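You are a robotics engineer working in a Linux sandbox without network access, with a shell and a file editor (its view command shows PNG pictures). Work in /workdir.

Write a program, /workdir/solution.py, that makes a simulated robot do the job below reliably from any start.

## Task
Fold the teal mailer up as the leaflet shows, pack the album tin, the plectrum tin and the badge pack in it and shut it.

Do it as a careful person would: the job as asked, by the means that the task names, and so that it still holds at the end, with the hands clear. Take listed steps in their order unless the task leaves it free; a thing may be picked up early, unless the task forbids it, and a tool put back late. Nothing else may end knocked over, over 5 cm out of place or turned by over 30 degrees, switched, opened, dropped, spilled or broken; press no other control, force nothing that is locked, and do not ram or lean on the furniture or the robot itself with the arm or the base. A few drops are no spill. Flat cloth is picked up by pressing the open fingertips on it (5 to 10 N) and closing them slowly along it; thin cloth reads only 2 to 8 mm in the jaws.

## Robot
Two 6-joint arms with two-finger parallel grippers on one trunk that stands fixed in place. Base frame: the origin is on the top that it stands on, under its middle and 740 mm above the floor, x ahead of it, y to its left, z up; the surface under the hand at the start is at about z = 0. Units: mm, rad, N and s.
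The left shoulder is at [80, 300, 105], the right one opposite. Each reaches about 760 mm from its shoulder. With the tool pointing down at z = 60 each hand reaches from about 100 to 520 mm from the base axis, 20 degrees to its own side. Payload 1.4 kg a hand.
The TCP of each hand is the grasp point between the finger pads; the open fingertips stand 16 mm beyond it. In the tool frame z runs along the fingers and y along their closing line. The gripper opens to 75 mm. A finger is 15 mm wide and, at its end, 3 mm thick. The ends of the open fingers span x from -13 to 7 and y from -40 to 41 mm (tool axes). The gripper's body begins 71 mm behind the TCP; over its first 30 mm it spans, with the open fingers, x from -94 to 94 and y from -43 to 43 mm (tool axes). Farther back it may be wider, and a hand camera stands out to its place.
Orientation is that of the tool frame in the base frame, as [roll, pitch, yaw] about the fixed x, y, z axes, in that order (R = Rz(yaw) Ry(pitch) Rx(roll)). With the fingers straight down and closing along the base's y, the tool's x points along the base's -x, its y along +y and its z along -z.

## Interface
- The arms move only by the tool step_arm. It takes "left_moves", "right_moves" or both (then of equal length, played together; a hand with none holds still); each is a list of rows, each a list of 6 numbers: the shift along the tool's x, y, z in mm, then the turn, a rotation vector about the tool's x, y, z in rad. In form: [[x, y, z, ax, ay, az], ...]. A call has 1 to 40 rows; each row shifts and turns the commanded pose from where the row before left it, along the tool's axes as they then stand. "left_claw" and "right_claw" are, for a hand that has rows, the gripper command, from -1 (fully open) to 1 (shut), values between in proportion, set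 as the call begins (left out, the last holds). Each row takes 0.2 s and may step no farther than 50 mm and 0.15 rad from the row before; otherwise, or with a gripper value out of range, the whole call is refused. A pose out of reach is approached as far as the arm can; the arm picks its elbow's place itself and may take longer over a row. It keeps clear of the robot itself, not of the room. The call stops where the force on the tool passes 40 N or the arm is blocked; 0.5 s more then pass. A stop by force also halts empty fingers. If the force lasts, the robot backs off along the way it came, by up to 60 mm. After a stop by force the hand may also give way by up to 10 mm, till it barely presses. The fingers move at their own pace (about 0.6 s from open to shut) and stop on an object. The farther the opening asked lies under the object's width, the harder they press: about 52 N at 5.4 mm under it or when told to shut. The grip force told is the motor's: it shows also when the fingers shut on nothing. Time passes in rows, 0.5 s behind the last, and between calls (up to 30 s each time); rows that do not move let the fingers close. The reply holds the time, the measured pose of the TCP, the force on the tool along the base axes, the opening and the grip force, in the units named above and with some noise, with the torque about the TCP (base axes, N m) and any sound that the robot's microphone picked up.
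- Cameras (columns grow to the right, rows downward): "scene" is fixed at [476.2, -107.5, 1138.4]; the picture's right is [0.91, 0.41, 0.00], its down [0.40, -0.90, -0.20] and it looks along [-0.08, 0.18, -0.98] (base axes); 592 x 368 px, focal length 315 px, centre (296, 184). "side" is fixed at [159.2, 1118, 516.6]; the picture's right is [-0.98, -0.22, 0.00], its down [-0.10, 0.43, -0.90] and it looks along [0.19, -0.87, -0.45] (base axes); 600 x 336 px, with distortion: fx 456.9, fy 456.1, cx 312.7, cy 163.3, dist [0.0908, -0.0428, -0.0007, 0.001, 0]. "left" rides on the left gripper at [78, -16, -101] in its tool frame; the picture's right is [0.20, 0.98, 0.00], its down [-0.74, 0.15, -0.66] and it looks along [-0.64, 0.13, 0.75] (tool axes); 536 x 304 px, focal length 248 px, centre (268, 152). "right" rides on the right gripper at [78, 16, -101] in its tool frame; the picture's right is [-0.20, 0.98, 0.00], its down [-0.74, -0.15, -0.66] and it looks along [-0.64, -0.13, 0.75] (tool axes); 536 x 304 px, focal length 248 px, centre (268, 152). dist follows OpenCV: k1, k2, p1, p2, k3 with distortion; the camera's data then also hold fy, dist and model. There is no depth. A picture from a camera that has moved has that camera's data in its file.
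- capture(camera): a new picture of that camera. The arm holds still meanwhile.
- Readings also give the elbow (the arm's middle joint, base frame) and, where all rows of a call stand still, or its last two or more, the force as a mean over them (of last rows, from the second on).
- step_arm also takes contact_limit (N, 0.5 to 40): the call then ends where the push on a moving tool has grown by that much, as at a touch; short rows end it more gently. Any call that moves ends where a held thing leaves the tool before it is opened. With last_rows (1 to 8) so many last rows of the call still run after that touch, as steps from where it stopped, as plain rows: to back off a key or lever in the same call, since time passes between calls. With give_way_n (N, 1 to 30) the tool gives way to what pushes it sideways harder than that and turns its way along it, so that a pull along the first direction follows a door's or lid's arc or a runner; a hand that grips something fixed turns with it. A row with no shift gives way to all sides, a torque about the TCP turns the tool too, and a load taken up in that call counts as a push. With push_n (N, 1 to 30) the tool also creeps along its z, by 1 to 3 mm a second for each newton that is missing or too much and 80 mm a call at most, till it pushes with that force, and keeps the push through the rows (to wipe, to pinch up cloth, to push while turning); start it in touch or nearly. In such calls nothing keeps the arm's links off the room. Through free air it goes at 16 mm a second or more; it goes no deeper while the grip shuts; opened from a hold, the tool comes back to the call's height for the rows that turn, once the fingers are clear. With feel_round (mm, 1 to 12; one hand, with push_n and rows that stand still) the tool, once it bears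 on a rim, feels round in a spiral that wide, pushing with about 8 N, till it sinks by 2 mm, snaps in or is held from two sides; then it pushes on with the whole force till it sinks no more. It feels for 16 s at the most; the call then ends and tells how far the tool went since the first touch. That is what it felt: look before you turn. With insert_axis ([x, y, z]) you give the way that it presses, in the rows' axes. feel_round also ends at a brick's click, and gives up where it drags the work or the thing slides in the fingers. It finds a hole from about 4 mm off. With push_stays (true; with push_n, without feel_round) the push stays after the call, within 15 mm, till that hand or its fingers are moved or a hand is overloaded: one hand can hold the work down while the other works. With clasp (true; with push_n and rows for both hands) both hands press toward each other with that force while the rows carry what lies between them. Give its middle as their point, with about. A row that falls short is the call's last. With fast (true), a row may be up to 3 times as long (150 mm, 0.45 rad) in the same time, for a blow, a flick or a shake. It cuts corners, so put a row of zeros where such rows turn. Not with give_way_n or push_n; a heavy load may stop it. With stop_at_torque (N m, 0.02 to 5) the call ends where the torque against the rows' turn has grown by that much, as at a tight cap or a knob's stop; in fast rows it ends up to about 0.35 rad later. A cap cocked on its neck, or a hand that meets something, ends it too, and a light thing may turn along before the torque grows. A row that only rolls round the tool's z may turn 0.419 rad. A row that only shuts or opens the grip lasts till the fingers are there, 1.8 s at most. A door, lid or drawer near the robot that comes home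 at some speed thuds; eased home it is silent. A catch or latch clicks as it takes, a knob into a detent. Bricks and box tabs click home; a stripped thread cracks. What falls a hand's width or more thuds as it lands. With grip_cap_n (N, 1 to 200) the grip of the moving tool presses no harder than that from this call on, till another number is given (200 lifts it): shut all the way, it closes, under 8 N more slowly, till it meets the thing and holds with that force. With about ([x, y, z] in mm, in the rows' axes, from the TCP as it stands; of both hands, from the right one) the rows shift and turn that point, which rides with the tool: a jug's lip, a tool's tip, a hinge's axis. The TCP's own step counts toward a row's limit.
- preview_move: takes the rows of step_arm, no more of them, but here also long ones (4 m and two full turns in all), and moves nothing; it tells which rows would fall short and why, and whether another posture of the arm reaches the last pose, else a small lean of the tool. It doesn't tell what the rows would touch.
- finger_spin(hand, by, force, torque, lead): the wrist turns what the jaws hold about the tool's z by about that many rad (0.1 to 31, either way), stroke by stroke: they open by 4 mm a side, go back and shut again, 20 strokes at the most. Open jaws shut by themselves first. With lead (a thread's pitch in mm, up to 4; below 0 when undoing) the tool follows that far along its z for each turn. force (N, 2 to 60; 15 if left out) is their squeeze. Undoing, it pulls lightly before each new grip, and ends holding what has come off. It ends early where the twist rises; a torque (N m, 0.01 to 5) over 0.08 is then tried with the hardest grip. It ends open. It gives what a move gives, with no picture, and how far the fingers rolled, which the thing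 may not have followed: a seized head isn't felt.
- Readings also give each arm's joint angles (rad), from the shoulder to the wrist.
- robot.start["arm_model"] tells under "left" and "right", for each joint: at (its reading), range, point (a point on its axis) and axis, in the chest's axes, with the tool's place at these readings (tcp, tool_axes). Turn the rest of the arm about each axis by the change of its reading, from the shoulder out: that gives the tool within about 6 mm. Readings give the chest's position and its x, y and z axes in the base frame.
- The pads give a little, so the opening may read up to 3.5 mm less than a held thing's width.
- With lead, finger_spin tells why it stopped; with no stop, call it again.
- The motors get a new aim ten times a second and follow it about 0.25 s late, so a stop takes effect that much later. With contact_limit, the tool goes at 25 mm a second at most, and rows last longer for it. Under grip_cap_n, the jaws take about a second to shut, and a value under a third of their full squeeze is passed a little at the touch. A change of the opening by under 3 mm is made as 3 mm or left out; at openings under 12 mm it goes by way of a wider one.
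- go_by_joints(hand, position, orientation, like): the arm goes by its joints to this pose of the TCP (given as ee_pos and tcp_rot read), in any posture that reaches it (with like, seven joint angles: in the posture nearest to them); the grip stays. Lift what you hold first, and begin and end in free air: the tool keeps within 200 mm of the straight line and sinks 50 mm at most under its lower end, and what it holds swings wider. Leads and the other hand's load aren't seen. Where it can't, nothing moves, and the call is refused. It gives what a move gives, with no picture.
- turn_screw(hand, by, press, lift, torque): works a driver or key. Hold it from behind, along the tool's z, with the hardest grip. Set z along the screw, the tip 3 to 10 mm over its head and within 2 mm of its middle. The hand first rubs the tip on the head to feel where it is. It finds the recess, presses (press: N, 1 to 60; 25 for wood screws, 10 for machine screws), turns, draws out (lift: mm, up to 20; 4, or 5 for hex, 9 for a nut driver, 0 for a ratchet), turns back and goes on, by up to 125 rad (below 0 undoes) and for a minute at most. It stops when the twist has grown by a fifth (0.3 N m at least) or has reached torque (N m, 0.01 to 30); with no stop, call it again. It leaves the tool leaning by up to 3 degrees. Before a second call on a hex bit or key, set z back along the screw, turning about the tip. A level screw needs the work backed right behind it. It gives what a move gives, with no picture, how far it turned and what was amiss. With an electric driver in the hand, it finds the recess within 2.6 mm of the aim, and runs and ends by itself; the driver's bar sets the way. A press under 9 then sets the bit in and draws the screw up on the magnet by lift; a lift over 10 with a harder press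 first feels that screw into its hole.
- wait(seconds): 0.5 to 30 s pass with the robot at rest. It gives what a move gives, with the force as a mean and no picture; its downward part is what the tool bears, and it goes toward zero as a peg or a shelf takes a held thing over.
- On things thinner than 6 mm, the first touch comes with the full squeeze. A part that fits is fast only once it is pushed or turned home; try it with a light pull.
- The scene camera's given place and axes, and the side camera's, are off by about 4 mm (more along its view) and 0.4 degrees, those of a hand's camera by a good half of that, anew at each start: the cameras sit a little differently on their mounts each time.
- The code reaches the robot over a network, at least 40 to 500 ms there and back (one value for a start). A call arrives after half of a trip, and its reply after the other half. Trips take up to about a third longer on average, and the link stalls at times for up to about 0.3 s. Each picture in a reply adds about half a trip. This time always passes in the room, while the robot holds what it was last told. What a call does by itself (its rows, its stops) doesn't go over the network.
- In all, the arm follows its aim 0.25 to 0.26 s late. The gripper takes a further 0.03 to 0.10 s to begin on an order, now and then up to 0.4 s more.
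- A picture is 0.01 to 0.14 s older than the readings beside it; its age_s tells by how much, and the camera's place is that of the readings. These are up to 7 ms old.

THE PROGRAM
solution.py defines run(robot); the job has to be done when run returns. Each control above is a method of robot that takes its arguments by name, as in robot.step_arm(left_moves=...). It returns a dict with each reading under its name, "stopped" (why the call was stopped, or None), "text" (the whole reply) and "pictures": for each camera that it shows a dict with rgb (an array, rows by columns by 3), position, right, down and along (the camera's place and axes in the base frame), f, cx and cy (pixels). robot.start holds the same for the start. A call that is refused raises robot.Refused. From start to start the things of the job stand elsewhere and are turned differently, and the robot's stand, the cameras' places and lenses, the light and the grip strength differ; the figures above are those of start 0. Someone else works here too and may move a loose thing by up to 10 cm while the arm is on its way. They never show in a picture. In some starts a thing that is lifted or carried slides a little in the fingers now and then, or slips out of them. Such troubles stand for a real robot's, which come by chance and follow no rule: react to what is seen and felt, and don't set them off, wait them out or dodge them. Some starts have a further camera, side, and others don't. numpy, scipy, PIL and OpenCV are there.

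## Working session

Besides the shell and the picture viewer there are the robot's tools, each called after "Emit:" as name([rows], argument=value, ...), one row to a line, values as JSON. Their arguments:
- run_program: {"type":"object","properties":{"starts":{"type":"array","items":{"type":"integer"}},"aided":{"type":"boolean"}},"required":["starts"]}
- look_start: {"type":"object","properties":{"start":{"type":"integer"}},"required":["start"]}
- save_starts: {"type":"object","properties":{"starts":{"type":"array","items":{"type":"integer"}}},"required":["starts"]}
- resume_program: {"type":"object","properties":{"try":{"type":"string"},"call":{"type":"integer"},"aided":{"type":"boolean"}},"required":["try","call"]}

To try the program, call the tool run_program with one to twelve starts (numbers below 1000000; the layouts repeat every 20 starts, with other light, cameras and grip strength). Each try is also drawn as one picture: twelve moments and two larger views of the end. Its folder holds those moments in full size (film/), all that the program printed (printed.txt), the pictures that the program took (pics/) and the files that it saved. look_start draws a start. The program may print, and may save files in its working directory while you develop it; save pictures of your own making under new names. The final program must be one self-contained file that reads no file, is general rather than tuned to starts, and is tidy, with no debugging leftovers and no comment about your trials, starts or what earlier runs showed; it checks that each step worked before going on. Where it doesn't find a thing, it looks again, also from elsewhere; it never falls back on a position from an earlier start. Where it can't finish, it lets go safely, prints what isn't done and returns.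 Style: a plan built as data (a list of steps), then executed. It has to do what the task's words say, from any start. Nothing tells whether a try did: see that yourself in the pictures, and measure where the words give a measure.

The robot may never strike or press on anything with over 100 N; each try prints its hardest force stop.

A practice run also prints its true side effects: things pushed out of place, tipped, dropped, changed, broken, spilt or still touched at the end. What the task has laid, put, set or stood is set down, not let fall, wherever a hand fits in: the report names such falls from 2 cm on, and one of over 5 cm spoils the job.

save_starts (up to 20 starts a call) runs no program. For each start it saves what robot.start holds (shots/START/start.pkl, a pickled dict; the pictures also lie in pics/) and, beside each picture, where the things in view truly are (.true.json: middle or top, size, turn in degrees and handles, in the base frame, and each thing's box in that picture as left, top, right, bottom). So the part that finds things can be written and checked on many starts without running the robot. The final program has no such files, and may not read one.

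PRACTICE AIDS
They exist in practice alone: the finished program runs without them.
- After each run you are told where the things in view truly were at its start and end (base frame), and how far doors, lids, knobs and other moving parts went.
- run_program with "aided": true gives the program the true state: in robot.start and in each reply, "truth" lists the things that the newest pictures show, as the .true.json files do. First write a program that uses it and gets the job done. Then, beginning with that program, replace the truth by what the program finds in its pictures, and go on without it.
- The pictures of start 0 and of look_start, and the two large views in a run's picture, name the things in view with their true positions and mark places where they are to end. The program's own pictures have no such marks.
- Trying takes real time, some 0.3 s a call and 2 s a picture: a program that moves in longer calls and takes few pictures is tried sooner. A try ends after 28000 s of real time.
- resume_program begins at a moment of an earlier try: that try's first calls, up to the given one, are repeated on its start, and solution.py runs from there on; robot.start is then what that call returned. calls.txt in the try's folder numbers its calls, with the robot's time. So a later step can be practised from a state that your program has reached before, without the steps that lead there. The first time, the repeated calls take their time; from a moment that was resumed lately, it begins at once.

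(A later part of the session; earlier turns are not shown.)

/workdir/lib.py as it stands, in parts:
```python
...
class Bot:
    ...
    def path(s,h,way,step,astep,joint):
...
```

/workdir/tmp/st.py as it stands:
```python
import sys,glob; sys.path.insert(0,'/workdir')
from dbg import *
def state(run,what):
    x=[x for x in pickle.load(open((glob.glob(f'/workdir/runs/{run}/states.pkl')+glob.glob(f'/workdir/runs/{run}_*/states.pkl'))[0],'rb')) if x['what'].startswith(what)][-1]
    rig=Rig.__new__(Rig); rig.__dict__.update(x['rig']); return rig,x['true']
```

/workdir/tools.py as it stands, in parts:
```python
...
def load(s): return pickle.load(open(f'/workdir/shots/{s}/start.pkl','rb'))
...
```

```bash
cd /workdir; SKIP="vantage  |go_home>travel" ./L 063_start42 340 383; echo; SKIP="vantage  |go_home>travel" ./L 063_start51 335 395
```

```text
340   LOOK right d[-1,2,0.3]
341 nudge_back>sweep_finger  r[129,103,127] e[1,1,-4] F[2,3,0] B=92 rWg=2
342 nudge_back>sweep_finger  r[201,130,131] e[1,0,-1] F[-4,-6,-3] B=83
344   LOOK right d[-1,3,0.4] F:88/84(0,0/0?) B:82/83(33,128/132)
347   LOOK right d[-1,2,0.4] F:85/84(33,33/49)
348 approach>travel  r[189,134,127] e[-1,1,-1] F[2,2,-1] w0.0/42 
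350   LOOK right d[-1,2,0.4]
351 nudge_back>sweep_finger  r[128,104,131] e[0,1,0] F[-1,-3,-1] B=92
352 nudge_back>sweep_finger  r[200,131,131] e[0,0,0] F[-1,-2,-1] B=83
354   LOOK right d[-1,2,0.4] F:88/84(0,0/0?) B:81/83(33,128/132)
357   LOOK right d[-1,3,0.3] F:85/84(58,58/60)
358 approach>travel  r[188,133,129] e[-2,0,1] F[0,-3,0] w0.0/42 
360   LOOK right d[-1,3,0.3]
361 nudge_back>sweep_finger  r[128,103,132] e[0,1,0] F[-1,-3,0] B=92 L=-25
362 nudge_back>sweep_finger  r[200,129,131] e[0,-1,-1] F[-4,-6,-2] B=83
364   LOOK right d[-1,3,0.3] F:88/84(0,0/0?) B:81/83(33,128/132)
367   LOOK right d[0,3,0.3] F:84/84(57,57/61)
368 approach>travel  r[190,132,128] e[0,0,-1] F[-1,-3,-1] w0.0/41 
370   LOOK right d[-1,3,0.3]
371 nudge_back>sweep_finger  r[127,102,131] e[-1,1,-1] F[0,-3,-1] B=92
372 nudge_back>sweep_finger  r[200,130,132] e[0,0,0] F[-2,-4,-1] B=83
374   LOOK right d[-1,3,0.3] F:88/84(0,0/0?) B:81/83(32,127/131)
377   LOOK right d[-1,3,0.3] F:85/84(56,56/59)
378 approach>travel  r[190,132,128] e[0,0,-1] F[-2,-3,-1] w0.0/42 
380   LOOK right d[-1,3,0.3]
381 nudge_back>sweep_finger  r[127,101,133] e[-1,1,0] F[-1,-4,-1] B=92
382 nudge_back>sweep_finger  r[200,128,133] e[0,0,0] F[-2,-1,-1] B=83
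383 approach>travel  r[274,-13,44] e[-1,-1,-1] F[1,3,0] w0.0/42 

335 nudge_back>sweep_finger  r[128,72,139] e[0,-1,-2] F[1,4,0] B=89
336 nudge_back>sweep_finger  r[203,99,139] e[3,-2,-2] F[1,4,0] 
338   LOOK right d[2,-3,-0.6] F:88/84(0,0/0?) B:94/89(0,16/19?)
341   LOOK right d[2,-3,-0.7] F:86/85(44,44/54) B:89/89(52,57/63)
342 approach>travel  r[274,-15,43] e[-1,-3,-2] F[0,0,1] w0.0/39 
344   LOOK right d[2,-3,-0.7]
345 roll_wall  r[271,-16,11] e[-1,-4,-1] F[-1,-1,2] 
346 roll_wall>swing  l[-53,-63,52] e[-1,2,1] F[3,2,0] lO=6 @321,-21,13,-92
347 roll_wall  r[225,-13,24] e[1,-1,0] F[3,2,-3] rO=2
348 roll_wall>swing  l[-48,-64,46] e[-1,1,0] F[-4,0,0] lO=1 rO=10 rW=5 rI=5 @321,-21,0,-92
349 roll_wall  r[208,-12,67] e[3,0,-4] F[2,0,-3] rO=24 rW=9 rI=8
350 roll_wall  r[229,-14,37] e[2,-2,-4] F[-2,-1,1] w75.0/0 rO=28 rW=6 rI=6 @321,-19,0,-92
351 roll_wall  r[112,-13,101] e[1,-1,-1] F[3,2,2] rFE=90 rO=90
352 roll_wall  r[79,-13,72] e[-1,-1,-1] F[4,-2,-1] rW=77 rI=13
353 roll_wall  r[99,-16,20] e[6,-4,-5] F[-2,0,3] rW=96 rI=58
354 latch  r[98,-17,24] e[2,-5,-8] F[-2,0,-2] w8.5/53 F=87 B=86 rW=69 rI=111 @321,-23,3,-92
355 latch>grip  r[95,-14,28] e[0,-2,-4] F[-3,1,-2] w16.0/0 F=85 rI=103 @321,-24,1,-92
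356 latch>grip  r[95,-13,29] e[0,-1,-3] F[-1,1,-1] w13.0/6 rI=105
357 latch  r[95,-20,19] e[0,-8,-8] F[-1,2,10]  @320,-22,0,-92
358 latch  r[100,-34,2] e[5,-22,-25] F[-1,2,10] rI=110 @315,-25,0,-93
359 latch  r[100,-35,2] e[5,-22,-25] F[-2,3,14] 
360 latch  r[107,-23,17] e[12,-11,-13] F[-1,2,-6] F=87 @322,-34,10,-92
361 latch  r[108,-23,19] e[13,-11,-13] F[-1,0,-7] w8.5/38 
362 latch>grip  r[105,-19,26] e[10,-7,-6] F[0,-1,-3] w14.5/0 F=84 @321,-31,4,-92
363 latch>grip  r[104,-18,28] e[9,-6,-4] F[2,-1,0] w9.0/19 
364 latch  r[99,-25,17] e[4,-13,-10] F[0,0,9] rW=71 @319,-25,0,-93
365 latch  r[102,-27,15] e[7,-15,-12] F[-3,0,18] rI=108
366 latch  r[103,-29,12] e[8,-17,-15] F[-2,1,20] rW=73
367 latch  r[100,-19,21] e[5,-7,-9] F[0,0,0] F=86 @321,-27,2,-92
368 latch  r[103,-20,23] e[8,-8,-9] F[0,1,0] w8.5/36  @320,-29,3,-92
369 latch>grip  r[103,-19,24] e[8,-7,-8] F[-1,1,-3] w14.5/0 F=84 rI=106 @320,-29,1,-92
370 latch>grip  r[102,-18,28] e[7,-6,-4] F[0,0,0] w9.0/19 
371 latch  r[99,-22,22] e[4,-10,-5] F[0,1,14] rW=75 @320,-26,0,-92
372 latch  r[102,-25,18] e[7,-13,-9] F[0,1,18] rI=104
373 latch  r[103,-26,16] e[8,-14,-11] F[1,2,22] rW=79 rI=102
374 latch  r[101,-18,25] e[6,-6,-5] F[3,-3,0] 
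375 latch  r[101,-19,26] e[1,-1,-2] F[-4,3,1] 
376 latch>grip  r[102,-20,25] e[2,-2,-3] F[-2,1,-1] w38.0/0 rI=100
377 latch  r[97,-13,104] e[2,-1,-1] F[1,-1,-4] 
379   LOOK right d[3,-3,-0.1] rO:90/90(18,18/23) rW:77/79(18,18/21?) rI:99/100(2,2/2?)
382   LOOK right d[3,-3,-0.3] rW:81/79(25,33/33?) rI:99/100(5,5/5?)
385   LOOK right d[3,-3,-0.3] rW:80/79(21,38/38?) rI:98/100(6,6/6?)
388   LOOK right d[2,-4,-0.4] rW:76/79(13,31/32?) rI:102/100(6,6/7?)
391   LOOK right d[2,-4,-0.3] rW:81/79(26,42/42?) rI:99/100(5,5/5?)
394   LOOK right d[2,-4,-0.4] rW:81/79(8,28/28?) rI:98/100(0,0/0?)
394 !! Trying to roll the right wall: the cameras do not make out the right top and the right inner.
395 let_go>grip  l[-49,-62,46] e[1,0,0] F[1,-1,0] w49.2/0 
```

```bash
cd /workdir; cat > tmp/rolls.py <<'E'
import sys,glob,re
for f in sorted(x for r in sys.argv[1:] for x in glob.glob(f'/workdir/runs/{r}*/log.txt')):
    A={}; cur=None
    for l in open(f):
        if 'LOOK' in l or 'MISFIT' in l: continue
        for k,v in re.findall(r'(\w+)=(-?\d+)',l): A[k]=int(v)
        m=re.match(r'(\d+) \S*(roll_wall|latch)\S*\s+([lr])\[(\S+)\]',l)
        if m and 'swing' not in l and 'travel' not in l and 'vantage' not in l:
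            h=m[3]
            if cur is None: cur=[f.split('/')[-2][:3]+f.split('/')[-2][9:],m[1],h,'F%d B%d L%d e%d,%d|'%(A['F'],A['B'],A.get('L',0),A[h+'FE'],A[h+'BE'])]; k=0
            k+=1
            if k>=6 and k<15: cur.append('%d/%d%s'%(A.get(h+'W',0),A.get(h+'I',0),'*'*l.count('click'))+('|' if k==7 else ''))
            elif 'click' in l: cur.append('*'*l.count('click'))
        elif cur and ('##' in l or '!!' in l): print(*cur,'n=%d'%k,'FAIL' if '!!' in l else ''); cur=None
E
python tmp/rolls.py 057 060 063
```

```text
Traceback (most recent call last):
  File "/workdir/tmp/rolls.py", line 11, in <module>
    k+=1
TypeError: can only concatenate str (not "int") to str
```

```bash
cd /workdir; sed -i 's/for k,v in re.findall(r.(\\w+)=(-?\\d+).,l): A\[k\]=int(v)/A.update({a:int(b) for a,b in re.findall(r"(\\w+)=(-?\\d+)",l)})/' tmp/rolls.py; python tmp/rolls.py 057 060 063
```

```text
05720 344 r F84 B89 L1 e89,90| 80/12 94/60| 68/112 71/103 71/105 71/105 69/110 76/104 76/104 ** n=23 
05720 383 l F87 B88 L1 e87,89| 80/12 98/54| 77/103 77/103 77/103 79/101 79/101** 79/101 79/99 n=15 
05721 312 r F84 B89 L0 e86,90| 80/12 95/57| 69/112 71/103 71/103 71/103 71/103 69/110 71/110 ** n=28 
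05721 356 l F88 B88 L0 e89,82| 80/12 98/49| 70/110 70/110 72/108 80/100 82/100** 82/100 82/98 n=15 
05722 360 r F85 B90 L0 e86,90| 80/12 98/56| 69/111 71/104 71/106 71/106 80/100** 80/100 80/100 n=15 
05722 394 l F89 B88 L0 e87,89| 81/12 98/56| 74/106 76/103 76/103 78/103 78/103 80/100** 80/100 n=16 
05728 277 r F85 B89 L0 e85,89| 82/12 98/55| 68/112 70/106 70/106 70/106 70/110 78/102 78/102 ** n=23 
05728 316 l F87 B88 L0 e85,88| 81/12 98/56| 70/110 70/110 70/110 75/106 82/99** 82/99 82/99 n=15 
05733 395 r F85 B89 L1 e89,90| 84/12 98/57| 71/109 69/109 69/109 78/102 81/99** 81/99 81/99 n=14 FAIL
05734 335 r F84 B89 L0 e87,91| 79/12 98/55| 69/111 71/104 71/106 71/106 69/110 69/110 71/110 ** n=28 
05734 392 l F87 B88 L0 e86,90| 80/12 98/54| 73/107 77/103 77/103 80/100** 80/100 80/100 80/100 n=14 
06024 306 r F84 B89 L1 e91,91| 83/12 94/62| 69/111 69/106 69/111 80/100** 80/100 80/100 80/100 n=14 
06024 344 l F88 B88 L1 e89,91| 81/12 98/57| 72/108 69/108 69/110 69/110 69/110 69/110 69/110 ** n=30 
06025 324 r F85 B90 L-4 e88,90| 77/12 95/59| 72/108 74/105 76/105 80/100** 80/100 80/100 80/100 n=14 
06025 367 l F87 B88 L-4 e89,84| 75/13 98/51| 68/112 71/103 69/110 81/99** 81/99 81/99 81/99 n=14 
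06026 384 r F85 B89 L1 e86,90| 79/12 98/54| 72/108 76/104 76/104 76/104 78/104 78/102 78/102 ** n=21 
06026 421 l F87 B88 L1 e85,90| 79/12 98/54| 73/107 76/104 78/102 78/102 80/102** 80/102 80/100 n=15 
06027 344 r F86 B88 L0 e87,88| 75/13 98/54| 70/110 70/110 70/110 70/110 70/110 70/110 70/110 ** n=23 
06027 383 l F87 B88 L0 e86,81| 79/12 98/57| 74/106 76/103 78/103 78/103 80/100** 80/100 80/100 n=15 
06029 294 r F84 B87 L0 e88,89| 81/12 94/63| 70/110 70/103 70/107 75/105 75/105 75/105 75/105 ** n=23 
06029 336 l F87 B88 L0 e85,84| 77/12 98/52| 70/110 70/110 70/110 80/101 80/101 80/101** 80/101 n=16 
06030 277 r F85 B89 L1 e86,90| 82/12 98/57| 70/110 70/110 70/110 70/110 72/108 72/108 72/108 ** n=23 
06030 343 l F87 B88 L-1 e83,89| 77/13 98/52| 72/108 69/108 69/110 69/110 69/110 69/110 71/110 ** n=21 
06031 389 r F85 B88 L0 e85,90| 79/12 97/55| 69/111 71/104 71/104 71/104 69/109 69/109 69/109 ** n=22 
06031 430 l F88 B88 L0 e86,81| 80/12 98/55| 72/108 69/108 71/101 71/101 71/103 78/103 80/101 ** n=20 
06032 287 r F84 B89 L0 e88,90| 83/12 96/56| 69/111 71/104 71/107 71/109 71/109 71/109 73/107 ** n=23 
06032 330 l F87 B88 L0 e85,87| 82/12 98/57| 72/108 69/108 69/110 71/110 71/110 71/110 71/110 ** n=23 
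06035 331 r F86 B90 L-6 e91,91| 79/12 98/54| 70/110 70/110 70/110 81/100** 81/100 81/100 81/100 n=14 
06035 374 l F88 B88 L-4 e90,81| 79/12 98/56| 73/107 77/102 79/102 79/102 79/102 79/100** 79/100 n=16 
06036 300 r F85 B89 L-1 e88,90| 78/12 97/58| 71/109 69/109 69/109 80/100** 80/100 80/100 80/100 n=14 
06036 330 l F87 B87 L-1 e86,89| 82/12 98/56| 70/110 70/110 72/108 81/100** 81/100 81/100 81/100 n=14 
06037 306 r F84 B88 L-1 e88,89| 80/12 95/59| 69/111 71/104 68/112 68/112 68/112 68/112 68/112 ** n=22 
06037 344 l F88 B88 L1 e85,89| 80/12 98/56| 70/110 70/108 70/110 80/100** 80/100 80/100 80/100 n=14 
06338 341 r F86 B89 L-2 e87,89| 79/12 98/55| 71/109 73/100 70/105 70/105 70/110 70/110 70/110 ** n=24 
06338 382 l F88 B88 L-2 e85,88| 81/12 98/55| 72/108 69/108 72/108 78/103 81/99** 81/99 81/99 n=15 
06339 363 r F86 B89 L0 e87,90| 85/12 99/54| 73/107 77/102 77/102 81/99** 81/99 81/99 81/99 n=14 
06339 397 l F88 B88 L0 e86,89| 78/12 98/58| 73/107 69/109 73/107 80/100** 80/100 80/100 80/100 n=14 
06340 312 r F84 B89 L0 e88,90| 79/12 94/60| 74/106 74/104 77/104 81/100** 81/100 81/100 81/100 n=14 
06340 346 l F88 B88 L0 e86,80| 81/12 98/55| 78/102 78/102 78/102 80/100 80/100** 80/100 80/100 n=15 
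06341 297 r F85 B89 L0 e87,91| 78/12 98/55| 68/112 70/105 70/105 70/105 73/107 78/103 78/103 ** n=22 
06341 342 l F87 B88 L0 e88,86| 84/12 99/54| 73/107 77/102 79/102 79/100** 79/100 79/100 79/100 n=14 
06342 386 r F84 B83 L-25 e90,90| 62/33 65/91| 65/116 60/116 60/119 60/119 60/119 60/119 60/119 n=31 FAIL
06342 497 r F87 B83 L-25 e90,88| 39/78 49/103| 53/116 35/72 35/72 35/72 35/72 35/72 35/72 n=31 FAIL
06342 619 r F85 B83 L-25 e90,87| 41/88 48/112| 35/71 35/71 35/71 35/71 35/71 35/71 35/71 n=31 FAIL
06343 285 r F86 B87 L0 e87,90| 82/12 97/58| 78/103 78/101 78/101 80/101** 80/101 80/99 80/99 n=14 
06343 319 l F88 B87 L0 e86,90| 82/12 98/56| 68/112 70/106 70/106 70/110 81/99** 81/99 81/99 n=15 
06346 324 r F83 B89 L1 e87,90| 81/13 89/67| 69/111 69/104 69/110 76/104 80/100 80/100** 80/100 n=16 
06346 356 l F88 B88 L1 e87,89| 80/12 98/56| 73/107 76/103 76/103 78/103 80/100** 80/100 80/100 n=15 
06348 318 r F85 B89 L-2 e88,89| 80/12 97/56| 67/113 70/106 70/110 70/110 70/110 70/110 70/110 ** n=21 
06348 359 l F88 B88 L-2 e85,84| 78/12 98/55| 70/110 70/110 70/110 80/100 80/100** 80/100 80/100 n=15 
06349 271 r F86 B87 L0 e86,89| 76/13 98/56| 69/111 71/104 71/104 71/104 76/104 78/104 78/102 ** n=22 
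06349 309 l F87 B88 L0 e86,88| 76/12 98/54| 76/104 76/104 78/102 78/102 80/100** 80/100 80/100 n=15 
06351 345 r F84 B89 L0 e87,90| 77/13 96/58| 69/111 69/103 69/105 69/105 69/110 69/110 69/110 n=31 FAIL
06351 410 r F84 B86 L0 e90,90| 79/100 79/100| 79/102 79/102 79/102 79/102 81/100** 81/100 81/100 n=15 
06351 441 l F88 B88 L0 e86,90| 79/12 98/56| 73/108 76/104 76/104 76/104 76/104 80/100** 80/100 n=16 
06353 339 r F86 B89 L-1 e88,89| 81/12 98/56| 70/110 70/110 70/110 80/100** 80/100 80/100 80/100 n=14 
06353 373 l F88 B88 L-1 e85,86| 76/13 98/52| 72/108 75/104 75/104 80/100** 80/100 80/100 80/100 n=14 
```

```bash
cd /workdir; W=170 SKIP="vantage  |go_home>travel" ./L 063_start42 200 330 | grep -E "##|!!|B=|L=|B:|L:"; for f in runs/060_*/log.txt runs/063_*/log.txt; do echo ${f:5:11} $(grep "## turn the box" $f | grep -oE " (B|L|T)=-?[0-9]+") / $(grep "## roll the right" $f | grep -oE " (B|L|T)=-?[0-9]+") max $(awk '/## fold up the back/,/## turn the box/' $f | grep -oE " B=[0-9]+" | cut -d= -f2 | sort -n | tail -1) pushes $(awk '/## fold up the back/,/## turn the box/' $f | grep -c " fold_back "); done
```

```text
217 ## fold up the back wall t=382 F=81 T=21 lFE=-24 rFE=-24 @346,-105,0,-3 11:31
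225 fold_back  l[-47,233,9] e[1,1,0] F[3,4,0] B=5 L=7 T=38 @343,-115,0,-6
226 fold_back  l[-54,34,180] e[-6,3,-2] F[-5,5,-4] B=90 L=9 T=23
227 fold_back  l[-48,53,81] e[0,-10,20] F[0,1,4] L=2 T=21
228 fold_back  l[-50,18,45] e[-2,0,4] F[-7,5,2] B=125
229 fold_back  l[-52,8,24] e[-4,2,-3] F[0,6,20] GAP-10 NEAR:lcam-rpalm5 B=146 lBE=-20 rBE=-20
230 fold_back  l[-54,8,17] e[-6,3,-7] F[1,6,23] GAP-8 NEAR:lcam-rpalm3 F=79 B=150 lBE=-33 rBE=-33
231 fold_back  l[-49,160,84] e[-1,0,-1] F[-2,-2,-4] NEAR:lcam-rpalm4 B=88 L=0 lBE=-15
233   LOOK left d[0,3,0.7] B:88/88(74,74/80) L:-1/0(36,36/36) lBE:-23/-15(0,0/6?) rBE:-23/-33(9,9/9?)
240 ## turn the box t=441 F=78 B=88 T=21 lFE=-24 lBE=-15 rFE=-24 rBE=-33 @344,-115,0,-6 11:33
243 !! Trying to turn the box: the arm fell short.
248 !! Trying to turn the box: the arm fell short.
249 approach>travel  r[-52,-40,63] e[-34,38,-39] F[-16,1,16] w49.4/4 B=68 L=-18 lBE=-10 lWg=5 @504,-190,4,26
252   MISFIT right d[-162,82,-33.4] B:88/104 L:-0/-27 lBE:-17/-10 rBE:-15/-33 ~F ~B ~L ~rFE ~rBE ~rWg ~rO ~rW ~rI
252   LOOK right d[0,2,0.3] B:89/104 L:-0/-27 lBE:-17/-10 rBE:-15/-33 ~lBE
255   LOOK right d[0,3,0.4] B:87/82 L:-0/-27 lBE:-13/-10(13,13/30?) rBE:-15/-33 ~L ~lWg ~rWg
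258   LOOK right d[0,3,0.4] L:-33/-27(44,44/46) lBE:-22/-10(3,3/7?) lWg:-3/-1(3,3/3?) rBE:-14/-33 rWg:2/0(0,0/1?)
261   LOOK right d[0,3,0.4] L:-31/-27(50,50/55) lBE:-16/-10(6,6/11?) lWg:-2/-1(14,14/16) rWg:-3/0(20,20/23)
268 carry  r[-154,241,40] e[-1,1,-3] F[-1,-1,1] B=78 @320,-34,0,-55
270   LOOK left d[-2,3,-0.2] F:80/78(0,0/1?) B:77/78(0,82/93) lBE:-17/-10
284   LOOK left d[-2,3,0.1] F:83/77(0,0/8?) B:75/77(0,90/95)
287 ## fold in the left back ear t=533 F=78 B=77 L=-28 T=21 lFE=-23 lBE=-11 rFE=-23 rBE=-11 @320,-24,0,-90 11:36
291 sweep_finger  l[-58,60,21] e[-2,-4,-4] F[-2,-4,2] NEAR:lpalm-leaf4 B=62 lBE=172 @320,-26,0,-91
294   LOOK left d[-2,4,0.0] B:61/62(85,190/193) lBE:91/90(27,27/27)
297   LOOK left d[-1,4,0.1] B:62/63(62,167/176)
297 ## fold in the left front ear t=558 F=78 B=63 L=-28 T=21 lFE=-23 lBE=90 rFE=-23 rBE=-11 @320,-26,0,-91 11:37
304   LOOK left d[-1,3,0.0] B:62/63(101,205/220) lFE:87/89(9,9/9?)
307 ## fold in the right back ear t=578 F=78 B=63 L=-28 T=21 lFE=89 lBE=90 rFE=-23 rBE=-10 @320,-26,0,-91 11:38
315 pinch_front>grip  l[-49,-69,42] e[-2,-1,-3] F[0,0,2] w2.3/58 B=64 @317,-26,0,-91
319 sweep_finger  r[56,60,21] e[0,-4,-4] F[2,-4,2] B=60 rBE=172
322   LOOK right d[-1,2,0.5] B:59/60(100,204/205) rBE:91/90(26,26/27)
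322 ## fold in the right front ear t=608 F=78 B=60 L=-28 T=21 lFE=89 lBE=90 rFE=-23 rBE=90 @318,-25,0,-91 11:39
329   LOOK right d[-2,2,0.5] B:59/61(115,219/227) rFE:86/90(9,9/9?)
060_start23 / max pushes 0
060_start24 B=89 T=23 / B=67 T=23 max 151 pushes 7
060_start25 B=96 L=-3 T=21 / B=71 L=-4 T=20 max 161 pushes 11
060_start26 B=92 T=20 / B=69 T=20 max 154 pushes 7
060_start27 B=87 T=20 / B=65 T=20 max 150 pushes 7
060_start29 B=89 T=20 / B=66 T=19 max 151 pushes 7
060_start30 B=91 T=20 / B=68 T=20 max 153 pushes 7
060_start31 B=88 T=20 / B=64 T=20 max 151 pushes 7
060_start32 B=88 T=17 / B=64 T=17 max 151 pushes 7
060_start35 B=95 L=-5 T=20 / B=68 L=-6 T=20 max 158 pushes 11
060_start36 B=89 T=22 / B=65 T=22 max 151 pushes 7
060_start37 B=90 T=20 / B=70 T=20 max 152 pushes 7
063_start38 B=96 L=-2 T=18 / B=72 L=-2 T=18 max 160 pushes 11
063_start39 B=88 T=21 / B=64 T=21 max 150 pushes 7
063_start40 B=88 T=19 / B=64 T=19 max 151 pushes 7
063_start41 B=90 T=22 / B=66 T=20 max 151 pushes 7
063_start42 B=88 T=21 / B=61 L=-28 T=21 max 150 pushes 7
063_start43 B=89 T=19 / B=66 T=19 max 152 pushes 7
063_start46 B=91 T=21 / B=69 T=21 max 153 pushes 7
063_start48 B=95 L=-2 T=19 / B=72 L=-2 T=19 max 159 pushes 11
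063_start49 B=87 T=16 / B=65 T=16 max 150 pushes 7
063_start51 B=91 T=21 / B=69 T=21 max 154 pushes 7
063_start53 B=90 T=21 / B=70 T=21 max 153 pushes 7
063_start54 / max pushes 0
```

```bash
cd /workdir; W=420 SKIP="zzz" ./L 063_start42 231 251
```

```text
231 fold_back  l[-49,160,84] e[-1,0,-1] F[-2,-2,-4] NEAR:lcam-rpalm4 B=88 L=0 lBE=-15
233   LOOK left d[0,3,0.7] B:88/88(74,74/80) L:-1/0(36,36/36) lBE:-23/-15(0,0/6?) rBE:-23/-33(9,9/9?)
234 inspect>vantage  l[-87,160,129] e[0,1,1] F[2,-1,2] 
236   LOOK left d[0,3,0.6] lBE:-18/-15(9,9/16?) rBE:-16/-33(20,20/20)
237 inspect>vantage  l[-153,162,149] e[0,1,-4] F[-3,0,-3] 
239   LOOK left d[0,2,0.6] lBE:-17/-15(12,12/19) rBE:-15/-33(20,20/21)
240 let_go  r[-159,20,64] e[0,0,1] F[0,-1,-3] 
240 ## turn the box t=441 F=78 B=88 T=21 lFE=-24 lBE=-15 rFE=-24 rBE=-33 @344,-115,0,-6 11:33
241 approach>travel  r[-160,20,64] e[-45,22,-71] F[1,-1,-2] NEAR:lcam-rJ58  right hand out of reach, approached as far as the arm can: row 1 (row 1: the arm would meet the other arm; short by 7.0 mm and 0.105 rad)
242 approach>travel  r[-160,20,64] e[-45,22,-71] F[0,-1,-1] NEAR:lcam-rJ58  right hand out of reach, approached as far as the arm can: row 1 (row 1: the arm would meet the other arm; short by 7.0 mm and 0.07 rad)
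243 approach>travel  r[-157,20,66] e[-43,22,-69] F[-1,0,-2] NEAR:lcam-rJ58  right hand out of reach, approached as far as the arm can: row 2 (row 2: the arm would meet the other arm; short by 27.0 mm and 0.087 rad)
243 !! Trying to turn the box: the arm fell short.
244 back_out  l[-152,163,149] e[1,1,-3] F[0,-1,-2] GAP13 NEAR:lcam-rJ58 
245 back_out  r[-153,15,71] e[-39,18,-64] F[-1,0,-3] NEAR:lcam-rJ58 
246 approach>travel  r[-152,16,72] e[-135,94,-30] F[-1,1,-1] w48.6/0  @352,-116,0,-7 right hand out of reach, approached as far as the arm can: row 1 (row 1: the arm would meet the other arm; short by 35.0 mm and 0.14 rad)
247 approach>travel  r[-152,16,72] e[-135,94,-30] F[0,0,-2] w48.6/0  right hand out of reach, approached as far as the arm can: row 1 (row 1: the arm would meet the other arm; short by 27.0 mm and 0.14 rad)
248 approach>travel  r[-152,16,72] e[-135,94,-30] F[0,1,-1] w48.6/0  right hand out of reach, approached as far as the arm can: row 1 (row 1: the arm would meet the other arm; short by 23.0 mm and 0.14 rad)
248 !! Trying to turn the box: the arm fell short.
249 approach>travel  r[-52,-40,63] e[-34,38,-39] F[-16,1,16] w49.4/4 B=68 L=-18 lBE=-10 lWg=5 @504,-190,4,26
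250    CALL go_by_joints right
```

```bash
cd /workdir; grep -h "out of reach" runs/05[5-9]*/log.txt runs/06*/log.txt | sed -E 's/^([0-9]+) [a-z_>]*>([a-z_]+>[a-z_]+) /\1 \2 /; s/hand out of reach, approached as far as the arm can//; s/ F\[[^]]*\]//g; s/NEAR:[^ ]* //g' | cut -c1-240 | head -90
```

```text
266 inspect>vantage  l[-134,-116,96] e[-45,-44,-11]  left : row 5 (row 5: the arm would meet the other arm; short by 5.0 mm and 0.07 rad)
276 approach>travel  r[-188,-53,55] e[-28,-68,15] w0.0  right : row 27 (row 27: the arm would meet the other arm; short by 2.0 mm and 0.07 rad)
410 latch>grip  r[100,-16,17] e[5,-4,-13] w38.1  @311,-8,3,-91 right : row 1 (row 1: the arm can't take that pose from this posture; short by 0.0 mm and 0.07 rad)
431 latch>grip  l[-98,-15,24] e[-3,-3,-8] w15.5 lW=76 lI=104 left : row 1 (row 1: the arm can't take that pose from this posture; short by 0.0 mm and 0.052 rad)
440 latch>grip  l[-98,-15,24] e[-3,-3,-8] w15.6 lW=69 left : row 1 (row 1: the arm can't take that pose from this posture; short by 0.0 mm and 0.052 rad)
358 latch>grip  r[108,-19,20] e[13,-7,-12] w14.8/0 F=84 rW=74 rI=106 @321,-44,5,-94 right : row 1 (row 1: the arm can't take that pose from this posture; short by 0.0 mm and 0.07 rad)
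241 approach>travel  r[-160,20,64] e[-45,22,-71]  right : row 1 (row 1: the arm would meet the other arm; short by 7.0 mm and 0.105 rad)
242 approach>travel  r[-160,20,64] e[-45,22,-71]  right : row 1 (row 1: the arm would meet the other arm; short by 7.0 mm and 0.07 rad)
243 approach>travel  r[-157,20,66] e[-43,22,-69]  right : row 2 (row 2: the arm would meet the other arm; short by 27.0 mm and 0.087 rad)
246 approach>travel  r[-152,16,72] e[-135,94,-30] w48.6/0  @352,-116,0,-7 right : row 1 (row 1: the arm would meet the other arm; short by 35.0 mm and 0.14 rad)
247 approach>travel  r[-152,16,72] e[-135,94,-30] w48.6/0  right : row 1 (row 1: the arm would meet the other arm; short by 27.0 mm and 0.14 rad)
248 approach>travel  r[-152,16,72] e[-135,94,-30] w48.6/0  right : row 1 (row 1: the arm would meet the other arm; short by 23.0 mm and 0.14 rad)
451 latch>grip  l[-97,-15,23] e[-2,-3,-9] w15.5/0 lW=76 lI=104 left : row 1 (row 1: the arm can't take that pose from this posture; short by 0.0 mm and 0.052 rad)
```

```bash
cd /workdir; ./L 063_start39 50 70; echo; W=200 ./L 063_start38 455 560 | grep -v "LOOK right d\[[-0-9.,]*\]$"
```

```text
50 pick  r[150,313,75] e[-2,-2,1] F[2,-2,-1] 
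52 locate>travel  r[495,185,130] e[0,-9,0] F[-1,2,2] w74.8/0 
54 take_aim>travel  r[128,374,74] e[-3,1,0] F[6,-4,-2] w74.8/0 
55    CALL go_by_joints right
57 pick  r[122,376,1] e[1,-3,-3] F[-5,4,3] w64.7/0 
58 pick>grip  r[122,377,3] e[0,-2,-1] F[2,-1,-1] w41.7/53 
59 pick  r[120,377,47] e[-1,-2,1] F[8,-5,-4] 
60 put_in_row>travel  r[475,286,42] e[1,-1,0] F[0,3,2] 
61 put_in_row>set_down  r[474,302,22] e[0,16,18] F[1,-3,12] 
61 !! Trying to lay the things aside: the badge pack has caught on something.
62 back_out  r[473,287,25] e[-1,1,0] F[-1,-1,-2] 
63 put_in_row>travel  r[473,285,40] e[-1,-1,-1] F[0,0,-2] 
64 put_in_row>set_down  r[474,302,21] e[0,15,17] F[0,-2,10] 
64 !! Trying to lay the things aside: the badge pack has caught on something.
65 back_out  r[472,284,22] e[-2,-2,-2] F[0,0,-5] 
66 put_in_row>travel  r[472,285,41] e[-2,-1,-1] F[0,2,-1] 
67 put_in_row>set_down  r[473,285,11] e[0,-2,7] F[0,-1,9] 
68 set_down>grip  r[474,284,7] e[0,-2,3] F[0,-4,6] w56.4/0 
69 put_in_row  r[473,284,62] e[-1,-2,-2] F[0,1,-4] 
70 ## slide the mailer into place t=118  @268,130,0,-114 11:23
70    STROKE [[-148.0, -59.0], [148.0, 59.0]] 0 [[[274.0, 290.0], [304.0, 126.0]], [[255.0, -28.0], [286.0, -192.0]]]

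455 fold_left_wing  l[-52,65,123] e[0,-2,-7] F[-2,-4,0] lWg=135
456 fold_left_wing  l[-56,60,125] e[1,-4,-5] F[1,2,-2] w11.8/2 lWg=163
457 let_go>grip  r[48,-59,43] e[1,-1,-3] F[-1,0,1] w49.2/0 
458 let_go  r[48,-58,105] e[1,1,-1] F[0,-2,-4] 
458 ## fold the right wing t=822 F=89 B=89 T=18 lFE=90 lBE=90 lWg=163 lO=90 lW=81 lI=98 rFE=90 rBE=90 rO=90 rW=80 rI=99 @312,-38,0,-93 11:49
459 approach>travel  r[177,90,130] e[-1,-2,-4] F[0,-2,-1] w0.0/35 T=17
462 fold_right_wing  r[77,28,134] e[4,6,0] F[3,2,3] L=0 lWg=172 rWg=20 @299,-19,0,-107
463 fold_right_wing  l[-56,30,119] e[2,3,2] F[0,0,0] r[73,9,116] e[0,15,22] F[-1,-1,-1] L=24 rWg=6 @294,-27,0,-106 stopped in row 6 (left hand): the held thing left the tool; the commanded pose is now
464 fold_right_wing  l[-57,22,115] e[1,-6,-3] F[-1,3,1] r[72,5,105] e[-2,11,11] F[2,6,4] L=34 rWg=3 rW=84 rI=96 @292,-29,0,-106
465 fold_right_wing  l[-55,19,113] e[3,-5,-1] F[1,1,0] r[144,-16,117] e[0,0,-2] F[-2,-3,-2] L=38 rWg=1 rW=86 @291,-35,0,-106
467   MISFIT right d[23,2,13.8] L:47/39(19,27/118?) T:17/17(12,16/50?) lWg:164/172 rWg:90/1(0,0/9?) rW:80/86 ~F ~B ~L
467   LOOK right d[0,4,0.7] L:38/39(58,109/134) T:19/17(26,34/36) lWg:166/172 rWg:1/1(25,44/48) rW:80/86
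469    CALL go_by_joints right
471   LOOK right d[1,3,-0.1] lWg:166/172 rWg:1/1(24,49/52) rW:80/86
471 ## tuck the flap in t=844 F=89 B=91 L=39 T=17 lFE=90 lBE=90 lWg=172 lO=90 lW=81 lI=98 rFE=90 rBE=90 rO=90 rW=86 rI=96 @291,-34,0,-105 11:51
472 bend_tuck>travel  r[26,-13,233] e[1,-1,1] F[-1,2,1] w74.7/0 
473 bend_tuck  r[32,-22,131] e[7,3,-6] F[2,-4,3] F=90 L=52 T=53 lWg=170 rWg=-6 rW=89 @315,-37,1,-106
474 bend_tuck  r[31,-22,132] e[6,-3,1] F[1,-2,2] w71.4/2 L=54 T=45 rWg=-8 @317,-37,1,-105
475 bend_tuck  r[30,-21,128] e[5,-6,0] F[-1,2,6] w63.3/0 L=56 T=49
476 bend_tuck  r[30,-20,128] e[5,-8,3] F[1,2,6] w55.5/0 T=52 rWg=-10
477 bend_tuck  r[29,-20,127] e[4,-11,4] F[4,-1,6] w47.4/0 L=58 T=54 @320,-36,3,-105
478 bend_tuck  r[28,-17,128] e[3,-12,6] F[1,-1,9] w39.6/0 T=56 @323,-35,3,-105
479 tilt_lid  l[-74,25,91] e[-8,8,-6] F[-3,2,0] r[24,-23,90] e[-1,-3,2] F[1,-2,8] L=74 T=70 lWg=172 rW=92 @326,-34,0,-102
480 tuck_in  r[22,-22,96] e[-3,-1,4] F[1,-2,0] w62.2/0 T=61 lWg=169 rWg=-18 @331,-33,0,-100
481 tuck_in  r[60,-33,136] e[0,0,-2] F[0,2,-1] L=69 T=34 lWg=162 rWg=-16 @332,-37,0,-97
483   MISFIT right d[-40,6,-8.1] L:65/69(16,28/92?) T:105/34(0,0/6?) rWg:1/-16 rW:80/92 ~F
483   LOOK right d[1,4,1.8] L:67/69(18,85/93) T:36/34(17,30/34) rWg:0/-16 rW:80/92
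486   LOOK right d[1,4,1.7] T:34/34(63,91/92) rWg:-0/-16 rW:80/92 ~rWg
489   LOOK right d[2,5,1.6] rWg:-15/-16(20,37/37) rW:80/92
492   LOOK right d[2,5,1.6] rWg:-15/-16(28,28/28) rW:80/92
493 tilt_lid  l[-61,4,123] e[-2,0,-5] F[1,-1,-3] L=41 rWg=-6 @326,-38,0,-95
495   MISFIT right d[8,6,-0.4] L:41/41(0,30/65?) T:34/34(0,12/38?) rWg:-15/-6 rW:80/92 ~B ~L ~T
495   LOOK right d[1,5,0.5] L:44/41(27,45/61) T:31/34(20,20/36?) rWg:-13/-6 rW:80/92
498   LOOK right d[1,5,0.7] T:22/34(20,20/31) rWg:-12/-6 rW:80/92
501   LOOK right d[2,5,0.8] T:19/34(27,27/45) rWg:-11/-6 rW:80/92
502 bend_tuck>travel  r[26,-10,230] e[1,2,-2] F[0,-1,1] w75.1/0 
503 bend_tuck  r[24,-22,134] e[-1,9,12] F[5,-8,5] L=52 T=20 lWg=166 @357,-29,0,-93
504 bend_tuck  r[21,-25,137] e[-4,-1,15] F[1,0,0] w69.2/1 L=54 T=13 stopped in row 3 (right hand): the held thing left the tool; the commanded pose is now the measured one
505 bend_tuck  r[23,-24,134] e[-2,0,12] F[0,-3,10] w71.4/8  @359,-27,0,-93
506 bend_tuck  r[17,-14,135] e[-8,7,16] F[0,0,-1] w61.4/1 L=52 T=6 lWg=163 @363,-27,0,-92 stopped in row 2 (right hand): the held thing left the tool; the commanded pose is now the measured one
507 bend_tuck  r[17,-17,129] e[-8,4,10] F[1,-1,6] w61.8/2 L=56 T=2 lWg=166
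508 bend_tuck  r[17,-14,125] e[-8,4,9] F[-1,2,4] w52.2/2 L=58 T=-5 rWg=-8 @368,-27,0,-94
509 bend_tuck  r[18,-12,123] e[-7,1,8] F[-1,2,6] w42.5/1 L=60 T=-10 lWg=168
510 bend_tuck  r[19,-9,122] e[-6,1,7] F[-1,0,3] w32.6/3 L=62 T=-16 rWg=-10 @370,-29,0,-96
511 tilt_lid  l[-72,8,90] e[-12,12,-18] F[0,2,1] r[23,-23,90] e[-2,-2,2] F[-2,1,3] L=77 T=-10 lWg=165 rWg=-20 @365,-32,0,-95
512 tuck_in  r[23,-22,93] e[-2,-2,1] F[0,0,-2] w61.8/0 L=71 T=-3 lWg=161 rWg=-17
513 tuck_in  r[61,-36,137] e[1,-3,-1] F[-2,2,-1] 
515   MISFIT right d[-37,0,0.8] L:65/70(10,24/85?) T:105/-3(1,1/23?) lWg:167/160 rW:80/92 ~F ~B ~L ~T
515   LOOK right d[2,6,1.3] L:69/70(18,86/114) T:77/-3(0,17/45?) lWg:167/160 rW:80/92 ~T
517    CALL go_by_joints right
519   LOOK right d[2,5,1.1] T:76/-3(0,18/56?) lWg:167/160 rW:80/92 ~T
522   LOOK right d[2,5,1.1] T:76/-3(0,24/34?) lWg:167/160 rW:80/92
525   LOOK right d[2,5,1.1] T:76/-3(2,26/55?) lWg:167/160 rW:80/92 ~T
525 ## shut the lid t=928 F=90 B=91 L=70 T=-3 lFE=90 lBE=90 lWg=160 lO=90 lW=81 lI=98 rFE=90 rBE=90 rWg=-16 rO=90 rW=92 rI=96 @364,-32,0,-95 11:54
526 travel  r[45,-14,138] e[0,-1,0] F[0,3,2] w0.0/38 rI=87
527 shut_lid  r[49,-28,101] e[4,-3,0] F[1,2,3] L=74 lWg=163 rWg=-19
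528 shut_lid  l[-64,-29,94] e[-13,12,-17] F[1,0,-3] w24.1/0 lWg=153
529 shut_lid  l[-123,-30,102] e[-12,8,-10] F[2,3,-1] lWg=103
532    CALL go_by_joints left
533 shut_lid  r[52,-33,73] e[7,-3,-3] F[3,1,20] L=88 rWg=-28
534 shut_lid  r[140,-20,149] e[0,0,-1] F[-1,1,-2] L=54 rWg=-10
536   MISFIT right d[2,6,1.1] L:88/54(0,69/104?) T:89/-2 rWg:-16/-10 rW:80/92 rI:99/87 ~B ~L ~T
536   MISFIT right d[5,3,1.1] L:88/54(0,69/108?) T:89/-2 rWg:-16/-10 rW:80/92 rI:99/87 ~B ~L ~T
539   LOOK right d[1,7,0.2] B:91/91(11,91/133) L:55/54(11,91/133) T:82/-2(3,25/66?) rW:80/92 rI:99/87 ~B ~L ~T
542   LOOK right d[1,6,0.3] B:92/91(114,180/183) L:53/54(114,180/183) T:-3/-2(42,50/50) rW:80/92 rI:99/87
545   LOOK right d[1,6,0.3] T:-3/-2(30,30/32) rW:80/92 rI:99/87
546 travel  r[46,8,152] e[1,-1,-4] F[1,-5,-2] w0.0/38 
547 shut_lid  r[49,-18,115] e[4,-5,-9] F[1,0,-1] L=64 rWg=-12
548 shut_lid  r[54,-31,71] e[9,-2,-6] F[1,0,25] L=88 rWg=-28
549 shut_lid  r[140,-20,149] e[0,0,-1] F[-1,0,-3] L=55 rWg=-12
551   MISFIT right d[2,5,1.3] L:88/55(5,76/109?) T:89/-2 rW:80/92 rI:99/87 ~B ~L ~T
551   MISFIT right d[5,2,1.3] L:88/55(5,75/107?) T:89/-2 rW:80/92 rI:99/87 ~B ~L ~T
554   MISFIT right d[2,5,1.3] B:92/91(24,56/119?) L:88/55(24,56/119?) T:89/-2(20,20/23?) rW:80/92 rI:99/87 ~B ~L ~rWg
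554   MISFIT right d[2,2,1.3] B:92/91(28,60/120?) L:88/55(28,60/120?) T:89/-2(23,23/25?) rW:80/92 rI:99/87 ~B ~L ~rWg
557   LOOK right d[2,6,0.4] B:92/91(35,94/123) L:83/55(35,94/123) T:90/-2(29,54/63) rWg:-34/-12(0,5/5?) rW:80/92 rI:99/87
560   LOOK right d[1,7,-0.2] L:87/55 T:89/-2 rWg:-13/-11(6,10/37?) rW:80/92 rI:99/87 ~B ~L
560 ## take the hands away t=996 F=90 B=91 L=55 T=-2 lFE=90 lBE=90 lWg=103 lO=90 lW=81 lI=98 rFE=90 rBE=90 rWg=-11 rO=90 rW=92 rI=87 @364,-34,0,-95 11:57
```

```bash
cd /workdir; ./L 063_start39 0 50 | grep -v LOOK | tail -32; ls runs/063_start39/pics | sed -n 10,26p; python - <<'E'
import sys; sys.path.insert(0,'/workdir/tmp')
from st import *
for what in ('lay the things','slide'):
    x=[x for x in pickle.load(open('runs/063_start39/states.pkl','rb')) if x['what'].startswith(what)][-1]
    print(what,x['rig']['far'],{k:(i.centre.round().tolist(),round(i.yaw)) for k,i in x['rig']['items'].items()})
    print({k:{a:b for a,b in v.items() if a in('middle','top','turn','turn_deg','yaw')} for k,v in x['T'].items() if 'tin' in k or 'badge' in k})
E
```

```text
0 ## find the mailer t=0  @268,130,0,-114 11:20
3 ## line the cameras up t=5  @268,130,0,-114 11:20
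12   MISFIT right d[3,1,-0.7] ~B ~L ~rFE ~rBE
14   MISFIT right d[3,1,-0.7] ~B
14   MISFIT right d[3,-4,-0.7] ~B ~lFE ~lBE ~lO ~lW ~lI ~rO
16   MISFIT right d[3,1,-0.7] ~lO
21 ## find the far edge of the table t=44  @268,130,0,-114 11:21
21 ## lay the things aside t=44  @268,130,0,-114 far 741.3333333333334 11:21
23 take_aim>travel  r[253,147,73] e[1,0,-1] F[-3,2,1] w75.0/0 
25 pick  r[254,142,4] e[-1,-1,0] F[0,0,2] w68.0/0 
26 pick>grip  r[254,142,4] e[-1,-1,0] F[0,0,3] w47.1/57 
27 pick  r[256,141,45] e[1,-2,-1] F[2,0,-3] 
28 put_in_row>travel  r[404,439,41] e[3,-2,-2] F[2,-9,-3] 
29 put_in_row>set_down  r[404,440,6] e[2,-1,1] F[0,-1,1] 
30 set_down>grip  r[404,440,6] e[3,-1,1] F[1,-1,2] w60.1/0 
31 put_in_row  r[404,439,60] e[2,-2,-4] F[-1,8,1] 
34 take_aim>travel  r[280,415,74] e[1,-3,0] F[-1,7,3] w75.0/0 
36 pick  r[290,414,5] e[2,0,1] F[-1,1,2] w75.0/0 
37 pick>grip  r[291,413,4] e[3,-1,0] F[-1,-1,3] w54.9/57 
38 pick  r[292,413,42] e[4,-1,-4] F[0,0,-3] 
39 put_in_row>travel  r[449,337,41] e[0,-2,-2] F[-1,3,1] 
40 put_in_row>set_down  r[451,337,8] e[2,-2,3] F[0,0,5] 
41 set_down>grip  r[451,336,6] e[2,-3,1] F[0,0,2] w67.9/0 
42 put_in_row  r[451,337,61] e[1,-2,-3] F[0,-1,-4] 
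45 take_aim>travel  r[146,319,76] e[-2,-2,2] F[0,2,-1] w74.9/0 
47 pick  r[150,313,4] e[-2,-2,0] F[-1,0,1] w64.9/0 
48 pick>grip  r[151,313,3] e[-2,-3,-1] F[0,0,1] w0.0/32 
49 pick>grip  r[151,313,3] e[-1,-2,-1] F[0,0,1] w64.7/0 
50 pick  r[150,313,75] e[-2,-2,1] F[2,-2,-1] 
003_scene.png
005_left.json
005_left.png
008_left.json
008_left.png
010_left.json
010_left.png
015_right.json
015_right.png
016_right.json
016_right.png
017_scene.json
017_scene.png
019_right.json
019_right.png
020_right.json
020_right.png
lay the things 741.3333333333334 {'album tin': ([531.0, -299.0, 8.0], 178), 'plectrum tin': ([298.0, -163.0, 8.0], 49), 'badge pack': ([498.0, -137.0, 8.0], 152)}
{'album tin': {'yaw': -3.0}, 'plectrum tin': {'yaw': -131.0}, 'badge pack': {'yaw': -35.0}}
slide 741.3333333333334 {'plectrum tin': ([493.0, -415.0, 8.0], 1), 'album tin': ([404.0, -431.0, 8.0], 88), 'badge pack': ([327.0, -419.0, 8.0], 180)}
{'album tin': {'yaw': 3.0}, 'plectrum tin': {'yaw': -177.0}, 'badge pack': {'yaw': 1.0}}
```

```bash
cd /workdir; for s in 24 25 26 27 29 30 31 32 35 36 37; do echo == $s; awk '/## tuck the flap/,0' runs/060_start$s/log.txt | grep -E "LOOK|MISFIT|!!|##" | cut -c1-130 | sed -E 's/right d\[[^]]*\]//; s/t=.*//' | tr '\n' ';' | sed -E 's/  +/ /g' | cut -c1-700; echo; done
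```

```text
== 24
449 ## tuck the flap in ;461 LOOK L:63/67(16,46/51) T:110/105(10,10/14);461 ## shut the lid ;471 LOOK L:86/91(28,60/65);471 ## take the hands away ;473 ## END ;

== 25
456 ## tuck the flap in ;469 LOOK L:73/68(28,57/73?) T:98/104(6,6/13?);472 LOOK L:66/68(41,71/75) T:109/104(4,4/8?);475 LOOK T:109/104(13,13/18);475 ## shut the lid ;484 LOOK L:86/91(27,56/83);484 ## take the hands away ;486 ## END ;

== 26

== 27
469 ## tuck the flap in ;481 LOOK L:76/68(29,106/120) T:121/105(1,25/29?);484 LOOK L:71/68(47,77/95) T:98/105(24,24/37);484 ## shut the lid ;493 LOOK L:85/91(34,92/92);493 ## take the hands away ;495 ## END ;

== 29

== 30
443 ## tuck the flap in ;455 LOOK L:80/68(31,78/94) T:106/105(2,25/28?);458 LOOK L:73/68(37,65/72) T:105/105(7,7/10?);461 LOOK T:119/105(4,29/35?);464 LOOK T:120/105(28,55/60?);467 LOOK T:114/105(5,5/11?);470 LOOK T:120/105(2,29/35?);470 !! Trying to tuck the flap in: the cameras do not make out the tuck.;473 LOOK L:42/42(61,97/101) T:69/69(43,77/77);476 LOOK T:69/69(69,103/103);488 LOOK L:89/66(24,72/72?) T:106/105(0,24/24?);491 LOOK L:66/66(42,80/90) T:119/105(3,13/23?);494 LOOK T:118/105(5,5/14?);497 LOOK T:119/105(17,17/28?);500 LOOK T:121/105(1,28/34?);503 LOOK T:101/105(26,26/41);503 ## shut the lid ;512 LOOK L:86/91(34,63/64);512 ## take the hands away ;514 ## END ;

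== 31

== 32
427 ## tuck the flap in ;439 LOOK L:77/67(27,57/75?) T:95/105(5,5/14?);442 LOOK L:66/67(56,110/123) T:95/105(14,38/51);445 LOOK T:94/105(20,31/52?);448 LOOK T:102/105(13,13/24?);451 LOOK T:95/105(23,42/50);451 ## shut the lid ;460 LOOK L:86/91(27,56/61);460 ## take the hands away ;462 ## END ;

== 35
463 ## tuck the flap in ;475 LOOK L:65/68(17,71/81) T:99/105(9,33/42);475 ## shut the lid ;485 LOOK L:86/91(31,60/60);485 ## take the hands away ;487 ## END ;

== 36
420 ## tuck the flap in ;432 LOOK L:67/68(29,83/98) T:94/105(17,41/56);435 LOOK T:94/105(10,34/53);435 ## shut the lid ;444 LOOK L:85/91(35,65/66);444 ## take the hands away ;446 ## END ;

== 37
432 ## tuck the flap in ;444 LOOK L:69/67(22,76/80) T:109/105(5,5/9?);447 LOOK T:109/105(8,8/12);447 ## shut the lid ;456 LOOK L:86/91(33,91/92);456 ## take the hands away ;458 ## END ;
```

```bash
cd /workdir; ls runs/063_start39/pics | grep png | sed -n 9,22p | tr '\n' ' '; python - <<'E'
import cv2,numpy as np,glob
fs=[f for f in sorted(glob.glob('runs/063_start39/pics/*right.png')) if 30<int(f.split('/')[-1][:3])<60]
print(fs)
ims=[cv2.imread(f) for f in fs[:6]]
while len(ims)%2: ims.append(ims[0]*0)
cv2.imwrite('tmp/v.png',np.vstack([np.hstack(ims[i:i+2]) for i in range(0,len(ims),2)]))
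E
```

```text
015_right.png 016_right.png 017_scene.png 019_right.png 020_right.png 021_scene.png 024_right.png 026_scene.png 028_right.png 038_right.png 039_scene.png 041_right.png 051_right.png 052_scene.png ['runs/063_start39/pics/038_right.png', 'runs/063_start39/pics/041_right.png', 'runs/063_start39/pics/051_right.png', 'runs/063_start39/pics/054_right.png']
```

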